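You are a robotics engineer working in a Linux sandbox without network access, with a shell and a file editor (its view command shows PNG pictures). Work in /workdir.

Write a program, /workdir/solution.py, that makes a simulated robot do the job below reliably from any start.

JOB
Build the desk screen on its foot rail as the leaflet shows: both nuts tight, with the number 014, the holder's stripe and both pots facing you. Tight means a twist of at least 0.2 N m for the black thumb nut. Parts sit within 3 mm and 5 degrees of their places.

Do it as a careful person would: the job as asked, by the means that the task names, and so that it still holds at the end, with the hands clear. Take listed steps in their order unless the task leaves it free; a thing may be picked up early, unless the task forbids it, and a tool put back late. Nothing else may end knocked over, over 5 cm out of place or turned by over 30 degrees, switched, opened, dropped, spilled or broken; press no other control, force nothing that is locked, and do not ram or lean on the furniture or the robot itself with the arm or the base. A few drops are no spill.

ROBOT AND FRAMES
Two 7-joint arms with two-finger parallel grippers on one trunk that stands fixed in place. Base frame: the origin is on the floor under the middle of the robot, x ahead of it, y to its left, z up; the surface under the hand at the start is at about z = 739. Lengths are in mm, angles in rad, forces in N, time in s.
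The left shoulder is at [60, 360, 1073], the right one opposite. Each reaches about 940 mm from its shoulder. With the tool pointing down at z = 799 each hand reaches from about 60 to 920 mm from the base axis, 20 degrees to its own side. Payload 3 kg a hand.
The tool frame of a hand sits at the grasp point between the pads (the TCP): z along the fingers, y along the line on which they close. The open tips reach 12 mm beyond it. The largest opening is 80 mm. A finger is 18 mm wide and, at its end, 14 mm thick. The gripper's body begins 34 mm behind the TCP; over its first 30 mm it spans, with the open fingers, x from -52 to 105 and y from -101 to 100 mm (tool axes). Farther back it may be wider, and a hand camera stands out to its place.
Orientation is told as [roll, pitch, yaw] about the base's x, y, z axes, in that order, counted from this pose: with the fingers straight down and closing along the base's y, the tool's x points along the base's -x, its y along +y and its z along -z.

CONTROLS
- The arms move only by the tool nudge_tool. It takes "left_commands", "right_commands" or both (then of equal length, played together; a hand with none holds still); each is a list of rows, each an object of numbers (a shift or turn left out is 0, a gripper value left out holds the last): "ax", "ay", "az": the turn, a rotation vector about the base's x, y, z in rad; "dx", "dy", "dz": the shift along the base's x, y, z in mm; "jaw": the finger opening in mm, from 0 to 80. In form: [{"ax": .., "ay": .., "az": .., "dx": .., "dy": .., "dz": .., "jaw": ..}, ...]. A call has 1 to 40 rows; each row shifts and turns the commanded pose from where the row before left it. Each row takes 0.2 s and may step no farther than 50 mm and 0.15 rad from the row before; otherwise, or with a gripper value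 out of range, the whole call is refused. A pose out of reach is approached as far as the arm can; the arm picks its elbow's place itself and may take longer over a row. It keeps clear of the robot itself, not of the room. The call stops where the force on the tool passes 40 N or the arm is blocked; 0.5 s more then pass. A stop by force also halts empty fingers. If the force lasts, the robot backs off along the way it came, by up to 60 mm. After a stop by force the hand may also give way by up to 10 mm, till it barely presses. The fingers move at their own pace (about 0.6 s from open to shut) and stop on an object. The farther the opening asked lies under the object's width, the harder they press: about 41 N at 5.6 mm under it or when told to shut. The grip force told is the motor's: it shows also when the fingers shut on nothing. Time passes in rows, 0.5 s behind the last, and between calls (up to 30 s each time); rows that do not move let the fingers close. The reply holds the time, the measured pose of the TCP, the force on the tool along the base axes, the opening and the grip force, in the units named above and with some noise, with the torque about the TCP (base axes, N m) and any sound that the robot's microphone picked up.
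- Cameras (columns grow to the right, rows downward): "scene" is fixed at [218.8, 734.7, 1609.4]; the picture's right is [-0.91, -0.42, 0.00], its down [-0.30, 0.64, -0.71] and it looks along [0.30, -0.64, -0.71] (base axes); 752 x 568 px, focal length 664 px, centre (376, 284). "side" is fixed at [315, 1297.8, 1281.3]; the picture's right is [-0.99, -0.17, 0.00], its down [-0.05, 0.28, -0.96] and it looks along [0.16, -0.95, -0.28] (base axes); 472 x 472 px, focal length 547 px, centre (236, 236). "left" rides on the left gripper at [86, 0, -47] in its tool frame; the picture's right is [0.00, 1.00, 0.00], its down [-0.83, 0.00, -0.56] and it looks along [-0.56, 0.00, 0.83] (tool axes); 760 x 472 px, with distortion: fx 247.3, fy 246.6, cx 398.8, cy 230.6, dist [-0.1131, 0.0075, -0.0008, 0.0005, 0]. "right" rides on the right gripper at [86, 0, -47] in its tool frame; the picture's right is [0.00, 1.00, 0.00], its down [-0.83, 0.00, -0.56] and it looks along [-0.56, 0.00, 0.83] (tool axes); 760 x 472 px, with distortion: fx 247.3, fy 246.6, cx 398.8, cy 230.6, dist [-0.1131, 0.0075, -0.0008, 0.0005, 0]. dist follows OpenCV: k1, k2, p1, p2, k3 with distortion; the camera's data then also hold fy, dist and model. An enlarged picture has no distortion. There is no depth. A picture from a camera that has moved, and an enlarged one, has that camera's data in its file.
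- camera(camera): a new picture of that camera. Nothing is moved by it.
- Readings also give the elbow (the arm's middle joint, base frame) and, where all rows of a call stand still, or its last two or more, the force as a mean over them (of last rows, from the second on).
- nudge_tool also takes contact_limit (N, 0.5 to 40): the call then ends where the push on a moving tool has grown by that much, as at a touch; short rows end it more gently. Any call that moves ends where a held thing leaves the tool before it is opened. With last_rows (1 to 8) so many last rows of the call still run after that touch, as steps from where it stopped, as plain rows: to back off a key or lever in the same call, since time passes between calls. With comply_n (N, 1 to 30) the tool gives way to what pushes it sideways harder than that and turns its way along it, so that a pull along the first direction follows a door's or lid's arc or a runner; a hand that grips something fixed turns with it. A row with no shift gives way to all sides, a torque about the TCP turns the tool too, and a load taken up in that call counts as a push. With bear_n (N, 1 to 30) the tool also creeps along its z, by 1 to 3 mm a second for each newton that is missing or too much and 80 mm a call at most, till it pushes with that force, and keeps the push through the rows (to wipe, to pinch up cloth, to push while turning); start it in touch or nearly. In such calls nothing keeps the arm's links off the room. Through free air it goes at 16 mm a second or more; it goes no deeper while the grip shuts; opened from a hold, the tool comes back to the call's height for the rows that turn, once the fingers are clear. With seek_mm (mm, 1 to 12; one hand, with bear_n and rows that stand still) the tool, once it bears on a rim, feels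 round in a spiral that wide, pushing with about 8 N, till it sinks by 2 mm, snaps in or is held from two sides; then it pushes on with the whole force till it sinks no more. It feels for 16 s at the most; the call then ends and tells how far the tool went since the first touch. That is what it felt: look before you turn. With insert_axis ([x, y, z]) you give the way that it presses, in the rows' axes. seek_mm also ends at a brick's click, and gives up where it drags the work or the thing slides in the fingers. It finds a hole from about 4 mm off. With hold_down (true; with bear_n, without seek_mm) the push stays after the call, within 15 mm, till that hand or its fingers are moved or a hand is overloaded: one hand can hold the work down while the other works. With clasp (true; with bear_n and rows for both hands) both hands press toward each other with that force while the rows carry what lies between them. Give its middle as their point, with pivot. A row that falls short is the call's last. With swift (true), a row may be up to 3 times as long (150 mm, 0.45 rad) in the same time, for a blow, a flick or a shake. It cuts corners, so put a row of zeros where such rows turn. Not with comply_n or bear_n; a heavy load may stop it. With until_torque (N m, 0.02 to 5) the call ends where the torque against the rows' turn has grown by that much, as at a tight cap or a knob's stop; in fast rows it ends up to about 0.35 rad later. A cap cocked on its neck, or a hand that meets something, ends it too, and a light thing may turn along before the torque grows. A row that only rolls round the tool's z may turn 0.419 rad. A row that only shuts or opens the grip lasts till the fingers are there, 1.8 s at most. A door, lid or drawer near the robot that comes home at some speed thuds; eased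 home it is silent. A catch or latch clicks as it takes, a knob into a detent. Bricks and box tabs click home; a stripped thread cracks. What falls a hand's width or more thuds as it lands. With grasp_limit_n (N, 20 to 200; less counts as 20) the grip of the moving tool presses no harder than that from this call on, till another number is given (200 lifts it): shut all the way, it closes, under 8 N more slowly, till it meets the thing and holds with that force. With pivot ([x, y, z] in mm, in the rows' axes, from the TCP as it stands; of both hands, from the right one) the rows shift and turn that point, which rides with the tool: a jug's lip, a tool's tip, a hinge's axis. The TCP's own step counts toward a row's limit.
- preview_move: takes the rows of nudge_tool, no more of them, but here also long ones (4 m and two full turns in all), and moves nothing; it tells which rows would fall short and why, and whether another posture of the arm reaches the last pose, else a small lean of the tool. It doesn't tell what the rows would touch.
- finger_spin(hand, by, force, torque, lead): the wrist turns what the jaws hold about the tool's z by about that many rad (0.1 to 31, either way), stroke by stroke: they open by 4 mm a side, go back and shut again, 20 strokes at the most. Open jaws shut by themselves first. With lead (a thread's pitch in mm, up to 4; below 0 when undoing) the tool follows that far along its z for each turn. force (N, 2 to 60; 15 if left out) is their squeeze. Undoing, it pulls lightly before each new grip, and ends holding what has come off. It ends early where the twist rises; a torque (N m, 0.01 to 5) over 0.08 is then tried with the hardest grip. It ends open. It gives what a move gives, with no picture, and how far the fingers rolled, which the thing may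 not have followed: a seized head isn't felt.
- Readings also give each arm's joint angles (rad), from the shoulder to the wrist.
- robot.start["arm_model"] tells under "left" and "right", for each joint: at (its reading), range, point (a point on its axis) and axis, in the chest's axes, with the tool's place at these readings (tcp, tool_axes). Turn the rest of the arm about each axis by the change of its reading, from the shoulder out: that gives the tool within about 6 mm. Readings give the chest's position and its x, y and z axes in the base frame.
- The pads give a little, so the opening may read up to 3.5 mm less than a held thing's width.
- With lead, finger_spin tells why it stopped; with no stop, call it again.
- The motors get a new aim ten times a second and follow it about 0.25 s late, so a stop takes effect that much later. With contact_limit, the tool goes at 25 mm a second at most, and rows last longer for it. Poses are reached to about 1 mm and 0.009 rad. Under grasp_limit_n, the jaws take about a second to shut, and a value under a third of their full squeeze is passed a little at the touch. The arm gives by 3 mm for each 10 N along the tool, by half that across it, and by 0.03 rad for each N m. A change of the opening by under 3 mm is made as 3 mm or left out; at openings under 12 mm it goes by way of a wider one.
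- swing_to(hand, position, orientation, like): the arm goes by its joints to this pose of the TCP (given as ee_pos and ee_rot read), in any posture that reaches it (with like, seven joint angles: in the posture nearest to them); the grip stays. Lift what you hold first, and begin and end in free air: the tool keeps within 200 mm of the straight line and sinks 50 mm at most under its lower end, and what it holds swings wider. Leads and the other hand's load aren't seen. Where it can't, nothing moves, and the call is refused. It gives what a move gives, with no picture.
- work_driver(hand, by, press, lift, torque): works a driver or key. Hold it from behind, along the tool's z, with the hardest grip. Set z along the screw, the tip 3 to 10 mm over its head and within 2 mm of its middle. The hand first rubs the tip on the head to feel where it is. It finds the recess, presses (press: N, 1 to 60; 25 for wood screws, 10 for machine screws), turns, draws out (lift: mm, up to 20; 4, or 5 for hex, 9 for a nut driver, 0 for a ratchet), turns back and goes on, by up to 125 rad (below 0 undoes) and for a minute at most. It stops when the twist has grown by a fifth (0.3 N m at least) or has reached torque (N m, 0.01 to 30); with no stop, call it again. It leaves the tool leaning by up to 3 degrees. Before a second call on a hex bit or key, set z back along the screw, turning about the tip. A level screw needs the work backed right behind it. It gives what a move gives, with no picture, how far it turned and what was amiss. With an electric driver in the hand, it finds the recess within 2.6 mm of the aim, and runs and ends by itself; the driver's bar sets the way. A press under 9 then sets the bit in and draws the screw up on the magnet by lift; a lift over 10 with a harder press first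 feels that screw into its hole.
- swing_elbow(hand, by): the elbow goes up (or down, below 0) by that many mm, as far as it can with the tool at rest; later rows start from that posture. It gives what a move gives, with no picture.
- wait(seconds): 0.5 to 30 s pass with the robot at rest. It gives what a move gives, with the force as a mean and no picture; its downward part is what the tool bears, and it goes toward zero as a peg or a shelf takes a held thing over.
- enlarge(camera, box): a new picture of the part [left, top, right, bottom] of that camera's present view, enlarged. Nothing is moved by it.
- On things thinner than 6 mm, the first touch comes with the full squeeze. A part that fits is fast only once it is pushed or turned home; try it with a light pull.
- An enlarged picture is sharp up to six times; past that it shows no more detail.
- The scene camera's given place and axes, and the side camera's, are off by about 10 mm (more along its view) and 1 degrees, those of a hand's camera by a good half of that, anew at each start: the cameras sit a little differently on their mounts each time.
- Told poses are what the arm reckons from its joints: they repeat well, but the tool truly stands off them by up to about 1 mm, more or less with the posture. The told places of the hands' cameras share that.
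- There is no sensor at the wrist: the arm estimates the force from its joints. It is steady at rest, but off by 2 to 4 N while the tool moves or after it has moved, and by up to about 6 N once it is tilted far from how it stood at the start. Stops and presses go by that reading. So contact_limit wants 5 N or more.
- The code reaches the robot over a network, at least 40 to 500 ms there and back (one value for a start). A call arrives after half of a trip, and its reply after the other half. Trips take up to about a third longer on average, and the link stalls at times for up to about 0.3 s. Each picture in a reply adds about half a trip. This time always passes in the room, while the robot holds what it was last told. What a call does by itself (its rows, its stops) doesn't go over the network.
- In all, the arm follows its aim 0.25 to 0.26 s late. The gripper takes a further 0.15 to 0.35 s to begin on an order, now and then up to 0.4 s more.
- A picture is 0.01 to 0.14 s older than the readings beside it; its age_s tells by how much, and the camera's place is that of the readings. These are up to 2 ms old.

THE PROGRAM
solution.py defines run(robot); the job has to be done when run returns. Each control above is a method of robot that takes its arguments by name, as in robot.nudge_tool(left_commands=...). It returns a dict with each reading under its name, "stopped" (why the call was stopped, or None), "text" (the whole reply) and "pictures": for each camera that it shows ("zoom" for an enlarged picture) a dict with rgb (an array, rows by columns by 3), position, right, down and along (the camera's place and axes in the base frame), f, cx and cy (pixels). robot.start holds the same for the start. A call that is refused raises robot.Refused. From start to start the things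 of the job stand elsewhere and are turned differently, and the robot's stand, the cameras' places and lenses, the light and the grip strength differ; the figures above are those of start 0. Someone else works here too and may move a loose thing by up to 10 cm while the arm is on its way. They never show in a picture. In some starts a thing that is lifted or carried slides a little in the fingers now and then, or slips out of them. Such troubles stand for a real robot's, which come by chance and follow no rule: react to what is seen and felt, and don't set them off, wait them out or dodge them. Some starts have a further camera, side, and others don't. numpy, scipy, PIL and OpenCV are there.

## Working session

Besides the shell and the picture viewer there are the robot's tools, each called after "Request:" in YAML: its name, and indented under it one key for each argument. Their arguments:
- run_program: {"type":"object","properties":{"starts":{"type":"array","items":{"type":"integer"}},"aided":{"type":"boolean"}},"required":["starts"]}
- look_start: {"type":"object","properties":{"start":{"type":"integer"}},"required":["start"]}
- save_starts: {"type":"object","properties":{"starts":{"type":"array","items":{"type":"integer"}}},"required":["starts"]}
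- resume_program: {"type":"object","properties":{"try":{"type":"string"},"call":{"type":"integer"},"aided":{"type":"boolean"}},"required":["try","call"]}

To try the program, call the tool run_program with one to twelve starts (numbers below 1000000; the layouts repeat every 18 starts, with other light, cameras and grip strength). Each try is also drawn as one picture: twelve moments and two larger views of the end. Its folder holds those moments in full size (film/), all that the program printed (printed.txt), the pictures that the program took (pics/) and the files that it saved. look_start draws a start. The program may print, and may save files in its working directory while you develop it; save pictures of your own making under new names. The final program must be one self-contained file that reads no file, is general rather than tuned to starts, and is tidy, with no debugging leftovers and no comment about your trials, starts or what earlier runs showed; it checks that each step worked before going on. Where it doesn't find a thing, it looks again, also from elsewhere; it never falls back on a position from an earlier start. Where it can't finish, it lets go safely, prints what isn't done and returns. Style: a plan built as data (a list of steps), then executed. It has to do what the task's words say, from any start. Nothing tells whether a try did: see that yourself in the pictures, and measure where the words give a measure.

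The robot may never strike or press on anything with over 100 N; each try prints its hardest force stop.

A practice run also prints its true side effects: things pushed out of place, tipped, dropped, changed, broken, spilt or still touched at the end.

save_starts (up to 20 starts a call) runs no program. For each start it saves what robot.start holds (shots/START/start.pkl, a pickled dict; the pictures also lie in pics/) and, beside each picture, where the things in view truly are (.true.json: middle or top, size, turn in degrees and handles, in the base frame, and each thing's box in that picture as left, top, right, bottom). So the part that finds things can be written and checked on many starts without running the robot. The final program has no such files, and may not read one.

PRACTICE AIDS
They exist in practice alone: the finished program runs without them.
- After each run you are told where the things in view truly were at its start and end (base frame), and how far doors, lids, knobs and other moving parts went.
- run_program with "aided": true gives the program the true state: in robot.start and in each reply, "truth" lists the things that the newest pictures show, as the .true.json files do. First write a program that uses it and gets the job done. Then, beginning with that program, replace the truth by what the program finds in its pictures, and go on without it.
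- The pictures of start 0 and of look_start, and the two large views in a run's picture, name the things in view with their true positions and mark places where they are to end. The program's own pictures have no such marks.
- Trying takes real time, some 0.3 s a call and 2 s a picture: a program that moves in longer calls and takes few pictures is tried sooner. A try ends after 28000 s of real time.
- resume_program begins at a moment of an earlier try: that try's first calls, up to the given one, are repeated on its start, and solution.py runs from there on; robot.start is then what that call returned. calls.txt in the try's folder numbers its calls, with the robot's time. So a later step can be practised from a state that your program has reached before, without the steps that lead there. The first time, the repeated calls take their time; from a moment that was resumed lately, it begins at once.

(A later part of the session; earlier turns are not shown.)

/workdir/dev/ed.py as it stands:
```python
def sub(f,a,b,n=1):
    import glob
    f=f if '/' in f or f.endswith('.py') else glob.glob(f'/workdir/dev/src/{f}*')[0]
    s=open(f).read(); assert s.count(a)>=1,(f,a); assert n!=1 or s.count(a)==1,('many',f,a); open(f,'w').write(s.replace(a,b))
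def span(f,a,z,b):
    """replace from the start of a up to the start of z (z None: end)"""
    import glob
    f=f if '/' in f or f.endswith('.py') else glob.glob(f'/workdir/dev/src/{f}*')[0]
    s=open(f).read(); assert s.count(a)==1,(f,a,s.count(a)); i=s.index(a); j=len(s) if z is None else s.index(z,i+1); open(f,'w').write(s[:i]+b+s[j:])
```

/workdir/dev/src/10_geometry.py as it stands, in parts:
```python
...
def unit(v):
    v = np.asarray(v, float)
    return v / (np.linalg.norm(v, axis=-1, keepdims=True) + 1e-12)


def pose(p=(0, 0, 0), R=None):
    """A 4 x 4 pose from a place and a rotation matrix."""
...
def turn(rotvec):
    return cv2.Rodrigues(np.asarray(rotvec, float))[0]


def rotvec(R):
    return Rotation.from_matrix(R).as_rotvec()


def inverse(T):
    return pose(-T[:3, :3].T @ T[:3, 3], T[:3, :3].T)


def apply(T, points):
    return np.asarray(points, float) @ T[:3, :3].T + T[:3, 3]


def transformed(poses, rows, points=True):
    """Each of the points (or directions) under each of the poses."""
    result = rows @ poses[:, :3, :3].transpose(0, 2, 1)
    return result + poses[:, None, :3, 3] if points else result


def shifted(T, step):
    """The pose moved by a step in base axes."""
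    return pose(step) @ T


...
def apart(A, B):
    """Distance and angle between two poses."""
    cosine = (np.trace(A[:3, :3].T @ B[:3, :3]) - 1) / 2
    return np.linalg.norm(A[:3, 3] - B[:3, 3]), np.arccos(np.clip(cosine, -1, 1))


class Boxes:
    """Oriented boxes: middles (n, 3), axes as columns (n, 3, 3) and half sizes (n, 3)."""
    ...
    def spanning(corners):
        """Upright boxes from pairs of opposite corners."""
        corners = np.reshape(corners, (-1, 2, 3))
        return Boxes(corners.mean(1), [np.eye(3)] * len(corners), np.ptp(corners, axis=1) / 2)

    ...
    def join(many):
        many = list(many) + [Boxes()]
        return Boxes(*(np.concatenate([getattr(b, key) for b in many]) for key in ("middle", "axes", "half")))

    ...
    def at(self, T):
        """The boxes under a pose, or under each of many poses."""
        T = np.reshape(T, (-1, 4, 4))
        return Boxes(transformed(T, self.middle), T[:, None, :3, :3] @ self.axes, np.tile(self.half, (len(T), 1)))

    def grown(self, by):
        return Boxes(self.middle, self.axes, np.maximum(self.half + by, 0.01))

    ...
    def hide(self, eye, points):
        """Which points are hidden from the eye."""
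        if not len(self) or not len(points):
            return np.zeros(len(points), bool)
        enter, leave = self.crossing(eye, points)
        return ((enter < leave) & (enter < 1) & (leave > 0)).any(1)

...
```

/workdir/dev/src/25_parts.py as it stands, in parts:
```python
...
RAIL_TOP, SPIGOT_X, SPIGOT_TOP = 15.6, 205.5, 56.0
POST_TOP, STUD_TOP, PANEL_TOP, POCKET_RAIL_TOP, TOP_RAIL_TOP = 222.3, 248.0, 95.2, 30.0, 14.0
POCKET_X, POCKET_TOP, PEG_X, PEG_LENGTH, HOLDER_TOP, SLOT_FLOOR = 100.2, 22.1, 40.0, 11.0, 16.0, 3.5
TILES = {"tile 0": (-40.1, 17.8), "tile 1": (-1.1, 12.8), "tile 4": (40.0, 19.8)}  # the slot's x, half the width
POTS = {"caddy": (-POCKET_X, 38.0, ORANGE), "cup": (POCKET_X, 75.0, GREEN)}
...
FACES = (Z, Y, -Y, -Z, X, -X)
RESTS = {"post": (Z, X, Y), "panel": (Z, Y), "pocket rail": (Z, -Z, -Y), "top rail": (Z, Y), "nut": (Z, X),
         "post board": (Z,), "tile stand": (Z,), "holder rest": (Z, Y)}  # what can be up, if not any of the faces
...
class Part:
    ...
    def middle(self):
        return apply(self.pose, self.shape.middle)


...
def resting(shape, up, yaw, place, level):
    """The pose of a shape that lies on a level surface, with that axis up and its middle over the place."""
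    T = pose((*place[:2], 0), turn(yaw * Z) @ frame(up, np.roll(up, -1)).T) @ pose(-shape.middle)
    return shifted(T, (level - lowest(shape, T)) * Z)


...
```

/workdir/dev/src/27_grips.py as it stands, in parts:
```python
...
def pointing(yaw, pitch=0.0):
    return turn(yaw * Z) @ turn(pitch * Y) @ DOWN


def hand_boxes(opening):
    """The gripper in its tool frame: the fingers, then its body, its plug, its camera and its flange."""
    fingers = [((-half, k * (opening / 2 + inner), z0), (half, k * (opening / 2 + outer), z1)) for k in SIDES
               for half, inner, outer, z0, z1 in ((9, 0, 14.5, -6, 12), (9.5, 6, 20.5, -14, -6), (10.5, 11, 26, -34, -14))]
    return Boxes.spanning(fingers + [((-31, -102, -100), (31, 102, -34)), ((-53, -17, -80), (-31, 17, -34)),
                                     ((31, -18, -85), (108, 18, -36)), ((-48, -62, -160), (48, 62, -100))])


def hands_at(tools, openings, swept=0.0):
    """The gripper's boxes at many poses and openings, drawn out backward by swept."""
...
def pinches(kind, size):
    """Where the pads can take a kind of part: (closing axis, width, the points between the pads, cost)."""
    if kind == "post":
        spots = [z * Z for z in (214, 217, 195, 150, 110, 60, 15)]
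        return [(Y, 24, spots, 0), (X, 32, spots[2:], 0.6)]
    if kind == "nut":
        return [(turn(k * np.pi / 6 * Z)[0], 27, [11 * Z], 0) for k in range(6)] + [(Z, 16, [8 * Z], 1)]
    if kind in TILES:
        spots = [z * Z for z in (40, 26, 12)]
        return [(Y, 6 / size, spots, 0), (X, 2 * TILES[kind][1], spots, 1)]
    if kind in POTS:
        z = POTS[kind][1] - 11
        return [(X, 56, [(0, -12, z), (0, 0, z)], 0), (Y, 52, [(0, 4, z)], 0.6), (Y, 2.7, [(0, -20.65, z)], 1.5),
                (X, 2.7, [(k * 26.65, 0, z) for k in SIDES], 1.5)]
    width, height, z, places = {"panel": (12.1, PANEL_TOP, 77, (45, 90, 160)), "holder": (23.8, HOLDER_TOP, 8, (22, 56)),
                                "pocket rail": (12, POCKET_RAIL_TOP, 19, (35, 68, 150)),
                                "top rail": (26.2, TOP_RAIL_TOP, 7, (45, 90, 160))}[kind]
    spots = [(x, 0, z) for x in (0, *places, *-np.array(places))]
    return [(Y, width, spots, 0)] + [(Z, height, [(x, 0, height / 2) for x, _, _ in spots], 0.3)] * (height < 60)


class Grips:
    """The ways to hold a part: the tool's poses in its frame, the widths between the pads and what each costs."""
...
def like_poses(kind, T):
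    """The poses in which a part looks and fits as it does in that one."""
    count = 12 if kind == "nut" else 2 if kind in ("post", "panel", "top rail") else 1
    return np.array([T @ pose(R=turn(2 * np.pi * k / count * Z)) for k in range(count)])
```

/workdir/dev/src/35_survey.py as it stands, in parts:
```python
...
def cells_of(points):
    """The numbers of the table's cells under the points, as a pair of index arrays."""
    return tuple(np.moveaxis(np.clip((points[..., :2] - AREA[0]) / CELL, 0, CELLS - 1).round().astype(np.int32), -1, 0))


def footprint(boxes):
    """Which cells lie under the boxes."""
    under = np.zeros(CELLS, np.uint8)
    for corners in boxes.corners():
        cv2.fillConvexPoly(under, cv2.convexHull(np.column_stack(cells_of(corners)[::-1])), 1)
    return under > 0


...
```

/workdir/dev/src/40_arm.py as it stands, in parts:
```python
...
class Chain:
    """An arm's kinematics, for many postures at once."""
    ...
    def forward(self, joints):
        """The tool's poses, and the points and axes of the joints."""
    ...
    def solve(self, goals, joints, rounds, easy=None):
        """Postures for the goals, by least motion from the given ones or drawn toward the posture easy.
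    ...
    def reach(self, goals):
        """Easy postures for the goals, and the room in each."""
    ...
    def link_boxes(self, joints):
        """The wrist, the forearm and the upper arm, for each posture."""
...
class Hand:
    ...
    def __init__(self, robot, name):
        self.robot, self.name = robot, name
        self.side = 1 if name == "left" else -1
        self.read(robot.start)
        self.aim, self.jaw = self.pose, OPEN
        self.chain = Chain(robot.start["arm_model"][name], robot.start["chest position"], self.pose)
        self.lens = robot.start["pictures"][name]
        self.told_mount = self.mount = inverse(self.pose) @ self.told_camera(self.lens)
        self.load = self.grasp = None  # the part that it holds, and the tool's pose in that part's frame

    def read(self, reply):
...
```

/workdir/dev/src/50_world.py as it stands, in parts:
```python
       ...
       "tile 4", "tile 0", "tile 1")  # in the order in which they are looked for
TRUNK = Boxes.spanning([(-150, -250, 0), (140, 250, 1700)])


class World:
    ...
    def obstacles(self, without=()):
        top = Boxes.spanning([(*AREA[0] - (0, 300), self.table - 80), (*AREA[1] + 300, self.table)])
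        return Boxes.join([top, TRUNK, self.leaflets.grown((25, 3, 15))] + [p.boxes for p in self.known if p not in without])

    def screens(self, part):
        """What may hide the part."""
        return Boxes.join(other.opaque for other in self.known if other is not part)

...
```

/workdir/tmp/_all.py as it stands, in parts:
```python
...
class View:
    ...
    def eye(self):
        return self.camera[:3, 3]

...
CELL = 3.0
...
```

```bash
cd /workdir/dev; python3 - <<'P'
from ed import *
sub('50','''TRUNK = Boxes.spanning([(-150, -250, 0), (140, 250, 1700)])
''','')
sub('50','[top, TRUNK, self','[top, self')
sub('27','27, [11 * Z]','27, [12 * Z]')
sub('40','''        self.load = self.grasp = None  # the part that it holds, and the tool's pose in that part's frame
''','''        self.load = self.grip = self.grasp = None  # the part it holds, the grip's number, the tool's pose in the part's frame
        self.parking = pose((400, 480 * self.side, 1160), pointing(0.4 * self.side))

    @property
    def boxes(self):
        return Boxes.join([hand_boxes(self.width).at(self.pose), self.chain.link_boxes(self.joints[None])])
''')
P
cat > src/26_steps.py <<'P'
# ---------------------------------------------------------------- the plan: the leaflet's steps in their order

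@dataclass(frozen=True)
class Step:
    name: str
    kind: str     # the part that goes in
    place: tuple  # where it ends, from the middle of the foot rail's underside
    seat: str     # the part that takes it
    depth: float  # how far it slides down into or onto that part
    joint: tuple = (0, 0, 0)  # its point that meets the seat first, on either side


DECK = RAIL_TOP + POST_TOP + TOP_RAIL_TOP
PLAN = [
    Step("left post", "post", (-SPIGOT_X, 0, RAIL_TOP), "foot rail", SPIGOT_TOP - RAIL_TOP),
    Step("right post", "post", (SPIGOT_X, 0, RAIL_TOP), "foot rail", SPIGOT_TOP - RAIL_TOP),
    Step("lower panel", "panel", (0, 0, RAIL_TOP), "post", POST_TOP, (195, 0, 0)),
    Step("pocket rail", "pocket rail", (0, 0, RAIL_TOP + PANEL_TOP), "post", POST_TOP - PANEL_TOP, (195, 0, 0)),
    Step("upper panel", "panel", (0, 0, RAIL_TOP + PANEL_TOP + POCKET_RAIL_TOP), "post",
         POST_TOP - PANEL_TOP - POCKET_RAIL_TOP, (195, 0, 0)),
    Step("top rail", "top rail", (0, 0, RAIL_TOP + POST_TOP), "post", STUD_TOP - POST_TOP, (SPIGOT_X, 0, 0)),
    Step("left nut", "nut", (-SPIGOT_X, 0, DECK), "top rail", STUD_TOP - POST_TOP - TOP_RAIL_TOP),
    Step("right nut", "nut", (SPIGOT_X, 0, DECK), "top rail", STUD_TOP - POST_TOP - TOP_RAIL_TOP),
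    Step("holder", "holder", (0, 0, DECK), "top rail", PEG_LENGTH, (0, 0, -PEG_LENGTH)),
    *[Step(kind, kind, (x, 0, DECK + SLOT_FLOOR), "holder", HOLDER_TOP - SLOT_FLOOR) for kind, (x, _) in TILES.items()],
    *[Step(kind, kind, (x, -40, RAIL_TOP + PANEL_TOP + POCKET_TOP + 4 - top), "pocket rail", 16, (0, 28.5, top - 20))
      for kind, (x, top, _) in POTS.items()],
]
P
cat > src/60_plan.py <<'P'
# ---------------------------------------------------------------- planning grips, ways and viewpoints

BACK = 45.0   # how far from a grip the hand begins to go straight in
HOVER = 25.0  # how far over its seat a part is held to be looked at
TRUNK = Boxes.spanning([(-150, -250, 0), (140, 250, 1700)])


@dataclass
class Carry:
    """One move of a part by one hand, to its seat or to a spot on the table."""
    part: Part
    hand: Hand
    grip: int
    goal: np.ndarray
    seats: bool
    cost: float


class Planner:
    def __init__(self, world, hands):
        self.world, self.hands = world, hands
        self.random, self.all_grips, self.failed = np.random.default_rng(0), {}, []

    def grips(self, part):
        if part.kind not in self.all_grips:
            self.all_grips[part.kind] = Grips(part.kind, part.shape, self.world.size)
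        return self.all_grips[part.kind]

    def place_of(self, step):
        return self.world.foot.pose @ pose(self.world.size * np.array(step.place))

    def built(self, steps):
        """The boxes of the parts that those steps put in."""
        shapes = {part.kind: part.shape for part in self.world.parts}
        return Boxes.join(shapes[step.kind].boxes.at(self.place_of(step)) for step in steps)

    def rate(self, part, poses, obstacles, rise=BACK, care=1.0):
        """The cost of taking or leaving the part at each pose with each hand and grip; endless where it can't be done."""
        grips, poses = self.grips(part), np.reshape(poses, (-1, 4, 4))
        tools = poses[:, None] @ grips.tools
        result = np.full((len(poses), len(self.hands), len(grips.tools)), np.inf)
        p, g = np.nonzero((tools[..., 2, 2] < -0.3) & (np.abs(tools[..., 2, 1]) < 0.75))
        tools, solid = tools[p, g], Boxes.join([obstacles, TRUNK])
        gaps = np.minimum(hands_at(tools, grips.widths[g] + 8, BACK).gaps(solid, 25.0),
                          hands_at(shifted(tools, rise * Z), grips.widths[g]).gaps(solid, 25.0)).reshape(-1, FINGERS + 4)
        fingers, body = gaps[:, :FINGERS].min(1) - 0.7, gaps[:, FINGERS:].min(1) - 3
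        lever = np.linalg.norm((tools[:, :3, 3] - transformed(poses[p], part.shape.middle[None])[:, 0])[:, :2], axis=1)
        cost = grips.costs[g] + care * (2 * np.arccos(np.minimum(-tools[:, 2, 2], 1)) ** 2 + lever / 120)
        cost += np.exp(-np.abs(fingers) / 2) + 3 * np.exp(-np.abs(body) / 4)
        p, g, tools, cost = (item[(fingers > 0) & (body > 0)] for item in (p, g, tools, cost))
        for k, hand in enumerate(self.hands):
            joints, room = hand.chain.reach(tools)
            able = room > 0.05
            if able.any():
                ends = np.concatenate([tools[able], tools[able] @ pose(-BACK * Z), shifted(tools[able], rise * Z)])
                postures, room = hand.chain.solve(ends, np.tile(joints[able], (3, 1)), 8)
                links = hand.chain.link_boxes(postures).gaps(obstacles, 25.0).reshape(3, -1, 3).min((0, 2))
                room = room.reshape(3, -1).min(0)
                strain = 12 * np.maximum(0.4 - room, 0) ** 2 + 2 * np.exp(-np.abs(links) / 8)
                strain += 0.04 * (joints[able, 6] - Chain.EASY[6]) ** 2
                strain += sum(2.0 * (np.abs(tools[able] - tool) < (0.3, 0.3, 0.3, 15)).all((1, 2))
                              for culprit, tool in self.failed if culprit is hand)
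                result[p[able], k, g[able]] = np.where((room > 0.05) & (links > 0), cost[able] + strain, np.inf)
        return result.reshape(len(poses), -1)

    def rate_pick(self, part, without=()):
        """The costs of taking the part from where it is; endless if another loose part lies on it."""
        others = Boxes.join(other.boxes for other in self.world.loose if other not in (part, *without))
        lifted = part.shape.boxes.at([shifted(part.pose, rise * Z) for rise in (0, 10, 25, BACK)])
        gaps = lifted.gaps(others).reshape(4, -1).min(1)
        covered = gaps.min() < min(gaps[0], 0) - 4
        return self.rate(part, part.pose, self.world.obstacles((part, *without))) + (np.inf if covered else 0)

    def rate_seat(self, part, step, without=()):
        """The costs of seating the part when the step's turn has come; endless if a loose part is in its way."""
        place, rise = self.place_of(step), step.depth * self.world.size + HOVER
        others = Boxes.join(other.boxes for other in self.world.loose if other not in (part, *without))
        blocked = part.shape.boxes.at([shifted(place, up * Z) for up in np.linspace(0, rise, 6)]).gaps(others).min() < 1.5
        obstacles = Boxes.join([self.world.obstacles((part, *without)), self.built(PLAN[:PLAN.index(step)])])
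        costs = self.rate(part, like_poses(part.kind, place), obstacles, rise, care=2.0)
        if part.kind == "nut":
            costs[:, np.tile(self.grips(part).tools[:, 2, 2] > -0.99, len(self.hands))] = np.inf
        return costs + (np.inf if blocked else 0)

    def spots(self, part, count):
        """Poses for the part on bare stretches of the table, and what speaks against each."""
        world, shape, found = self.world, part.shape, []
        others = Boxes.join([self.built(PLAN), world.leaflets] + [other.boxes for other in world.known if other is not part])
        heights = others.corners()[..., 2] - world.table
        room = CELL * ndimage.distance_transform_edt(world.bare & ~footprint(others[heights.min(1) < 50]))
        ups = RESTS.get(part.kind, FACES) if part.pose[2, 2] < 0.8 else (Z,)
        for up in ups:
            rest = resting(shape, up, 0, (0, 0), world.table)
            tall, height = footprint(others[heights.max(1) > 42]), 2 * np.abs(up) @ shape.hull.half[0]
            for other in world.loose:
                tall[cells_of(other.middle)] |= other is not part and height > 42
            yaws = self.random.uniform(-np.pi, np.pi, 16000)
            yaws[::2] = rotvec(world.foot.pose[:3, :3])[2] + np.round(yaws[::2] * 4 / np.pi) * np.pi / 4
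            poses = np.tile(np.eye(4), (len(yaws), 1, 1))
            poses[:, :3, :3] = Rotation.from_rotvec(np.outer(yaws, Z)).as_matrix()
            poses[:, :2, 3] = places = self.random.uniform((330, -560), (820, 560), (len(yaws), 2))
            corners = apply(rest, shape.hull.corners()[0])
            outline = np.unique(np.linspace(corners[:, None], corners, 9)[..., :2].reshape(-1, 2).round(), axis=0)
            clear = room[cells_of(outline @ poses[:, :2, :2].transpose(0, 2, 1) + places[:, None])].min(1)
            open_air = CELL * ndimage.distance_transform_edt(~tall)[cells_of(places)]
            against = np.maximum(1 - clear / 40, 0) * 2 + np.maximum(1 - open_air / 140, 0) * 4
            against += np.linalg.norm((places - (520, 0)) / (600, 1500), axis=1) + 1.5 * (height > 45 or part.kind == "holder")
            order = np.argsort(against + self.random.random(len(yaws)) * 3)
            found += [(poses[k] @ rest, against[k]) for k in order[clear[order] > 12][:count // len(ups)]]
        return np.reshape([T for T, _ in found], (-1, 4, 4)), np.array([against for _, against in found])

    def route(self, part, step, aside=False):
        """The first carry of the best series that brings the part to its seat; with aside, by way of the table."""
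        holders = [hand for hand in self.hands if hand.load is part]
        count = len(self.grips(part).tools)
        if holders:
            start = np.full((1, len(self.hands) * count), np.inf)
            start[0, self.hands.index(holders[0]) * count + holders[0].grip] = 0
        else:
            start = self.rate_pick(part)
        if not np.isfinite(start.min()):
            return None
        ends = self.rate_seat(part, step, self.world.loose if aside else ())
        spots, against = np.zeros((0, 4, 4)), np.zeros(0)
        if aside or (start + ends).min() > start.min() + ends.min() + 4 or holders and not np.isfinite(ends.min()):
            spots, against = self.spots(part, 60 if part.kind == "nut" else 150)
        obstacles = Boxes.join([self.world.obstacles([part]), self.built(PLAN[:PLAN.index(step)]).grown(5)])
        costs = np.concatenate([start, *([self.rate(part, spots, obstacles)] if len(spots) else []), ends])
        edges = np.array([(row + costs).min(1) for row in costs]) + np.r_[np.inf, against, np.zeros(len(ends))] + 3
        seats = slice(1 + len(spots), None)
        if aside or holders:
            edges[1:, seats] = np.minimum(edges[1:, seats], 40)
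        if aside:
            edges[0, seats] = np.inf
        ahead = np.r_[np.full(1 + len(spots), np.inf), np.zeros(len(ends))]
        for _ in range(3):
            ahead = np.minimum(ahead, (edges + ahead).min(1))
        node = (edges[0] + ahead).argmin()
        if not np.isfinite(edges[0, node] + ahead[node]):
            return None
        hand, grip = divmod((costs[0] + costs[node]).argmin(), count)
        goal = np.concatenate([spots, like_poses(part.kind, self.place_of(step))])[node - 1]
        return Carry(part, self.hands[hand], grip, goal, node > len(spots), edges[0, node] + ahead[node])

    def blocker(self, part, step):
        """The loose part that keeps this one from being taken or from being seated, if there is one."""
        others = [other for other in self.world.loose if other is not part]
        for costs, place in ((lambda gone: self.rate_pick(part, gone), part.pose),
                             (lambda gone: self.rate_seat(part, step, gone), self.place_of(step))):
            if not np.isfinite(costs(()).min()):
                others.sort(key=lambda other: other.boxes.gaps(part.shape.hull.at(place), 300.0).min())
                for count, other in enumerate(others):
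                    if np.isfinite(costs(others[:count + 1]).min()):
                        return other

    def shut_in(self, part, step):
        """Whether the step will make the part much harder to take."""
        bare = self.world.obstacles(self.world.loose)
        now, then = (self.rate(part, part.pose, Boxes.join([bare, self.built(steps).grown(2)])).min() for steps in ([], [step]))
        return then > now + 4

    def _clearance(self, hand, tools, joints, obstacles):
        boxes = [hands_at(tools, max(hand.width, hand.jaw))]
        if hand.load:
            boxes.append(hand.load.shape.boxes.at(tools @ inverse(hand.grasp)))
        gaps = [some.gaps(Boxes.join([obstacles, TRUNK]), 30.0) for some in boxes]
        gaps.append(hand.chain.link_boxes(joints).gaps(obstacles, 30.0))
        return np.min([gap.reshape(len(tools), -1).min(1) for gap in gaps], axis=0)

    def _around(self, hand):
        """What a hand has to keep clear of on its way."""
        world = self.world.obstacles([hand.load])
        return Boxes.join([world, world[0].grown(28)] + [other.boxes.grown(25) for other in self.hands if other is not hand])

    def _exits(self, hand, T, joints, obstacles, margin):
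        """Places in free air that the tool reaches from T in a straight line: (effort, pose, posture)."""
        inward, exits = unit((hand.chain.shoulder - T[:3, 3]) * (1, 1, 0)), []
        lengths = np.arange(0, 421, 20)
        for way in np.unique(unit([Z, 2 * Z + inward, -T[:3, 2], Z + 2 * inward]).round(1), axis=0):
            tools = np.array([shifted(T, length * way) for length in lengths])
            postures, room = hand.chain.solve(tools, np.tile(joints, (len(tools), 1)), 10)
            gaps = self._clearance(hand, tools, postures, obstacles)
            free = np.logical_and.accumulate((lengths == 0) | (room >= 0.02) & (gaps > min(gaps[0] - 1, 6)))
            exits += [(lengths[k] * (1.5 - way[2] / 2), tools[k], postures[k]) for k in np.nonzero(free & (gaps > margin))[0][::3]]
        return exits

    def way(self, hand, goal):
        """A way to the goal: the poses from where the tool is in free air to where it leaves it, and the posture there."""
        (posture,), (room,) = hand.chain.reach(goal[None])
        obstacles = self._around(hand)
        for margin in (20, 8) if room >= 0 else ():
            pairs = itertools.product(self._exits(hand, hand.aim, hand.joints, obstacles, margin),
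                                      self._exits(hand, goal, posture, obstacles, margin))
            pairs = sorted(pairs, key=lambda pair: pair[0][0] + pair[1][0] + apart(pair[0][1], pair[1][1])[0])
            for bulge, ((_, first, a), (_, last, b)) in itertools.product((0, 0.5), pairs[:30] + pairs[30::4]):
                share = np.linspace(0, 1, 2 + int(np.abs(b - a) @ (30, 30, 30, 25, 15, 15, 10)))[:, None]
                postures = a + share * (b - a) - bulge * np.sin(np.pi * share) * np.eye(7)[1]
                tools = hand.chain.forward(postures)[0]
                if all(self._clearance(hand, tools[::n], postures[::n], obstacles).min() > margin - 4 for n in (5, 1)):
                    return [first, *tools[1:-1], last], b

    def viewpoints(self, hand, points, screens, facing, earlier):
        """Tool poses from which the hand's camera sees the points, the best first: near by, looking along the
        axis facing, and from another side than the earlier views."""
        target, tools, sights = points.mean(0), [], []
        for yaw, dip, distance in itertools.product(np.arange(-7, 9) * np.pi / 8, (0.42, 0.7, 0.95, 1.2), (190, 270, 380)):
            R, sight = pointing(yaw, min(0, dip - 0.7)), distance * turn(yaw * Z) @ turn(dip * Y) @ X
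            tools.append(pose(target - sight - R @ hand.mount[:3, 3], R))
            sights.append(sight)
        joints, room = hand.chain.reach(np.array(tools))
        tools, sights, joints = (np.array(item)[room > 0.15] for item in (tools, sights, joints))
        if not len(tools):
            return []
        score = 4 * np.array([1 - screens.hide(target - sight, points).mean() for sight in sights])
        score += 1.5 * np.abs(unit(sights) @ facing) - np.linalg.norm(sights, axis=1) / 250
        score -= 0.15 * np.abs(joints - hand.joints).max(1)
        for view in earlier:
            score -= 8 * np.maximum(unit(sights) @ unit(target - view.eye) - 0.65, 0)
        free = self._clearance(hand, tools, joints, self._around(hand)) > 22
        return tools[free][np.argsort(-score[free])]
P
```

```text
(no output)
```

```bash
cd /workdir/dev; cat x6.py; grep -n "finger_spin" x*.py | cut -c1-220; tail -5 ../runs/021_start4/calls.txt | cut -c1-200
```

```text
def short(h): return ' '.join(l for l in h.text.split('\n') if not l.startswith(('left','right_j','right_el','chest','right_ee','right_mean','hardest','stops so')))
def run(robot):
    hands,P,base=resume(robot,4,'/workdir/runs/018_start4/state.pkl'); L,R=hands; foot=P['foot']; q=np.pi/2; h=R
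    goal=base@pose((SPIGOT_X,0,POST_TOP+14))
    h.use('finger_spin',by=12,lead=1.0,torque=0.35,force=35); print(h.stopped,'|',short(h),h.pose[2,3]-goal[2,3],h.joints)
    still(h,3); print('open',h.torque)
    h.set_jaw(0); still(h,3); print('shut',h.torque,h.width)
    for i in range(12):
        h.play([h.aim@pose(R=turn(0.04*Z))]+[h.aim@pose(R=turn(0.04*Z))]*2); print(i,h.torque[2],h.force,'%.3f %.3f'%(yaw_of(h.pose),yaw_of(h.aim)))
        if abs(h.torque[2])>0.7: break
    h.set_jaw(45); still(h,3); print('open',h.torque)
x4.py:17:        h.use('finger_spin',by=12,lead=1.5,torque=0.35); t=h.text; print(h.stopped,'|',' '.join(l for l in t.split('\n') if not l.startswith(('left','right_j','right_el','chest','right_ee','right_mean','hardest'
x6.py:5:    h.use('finger_spin',by=12,lead=1.0,torque=0.35,force=35); print(h.stopped,'|',short(h),h.pose[2,3]-goal[2,3],h.joints)
269 623.5 s nudge_tool
270 626.6 s nudge_tool
271 629.9 s swing_to
272 633.0 s nudge_tool
273 633.9 s nudge_tool
```

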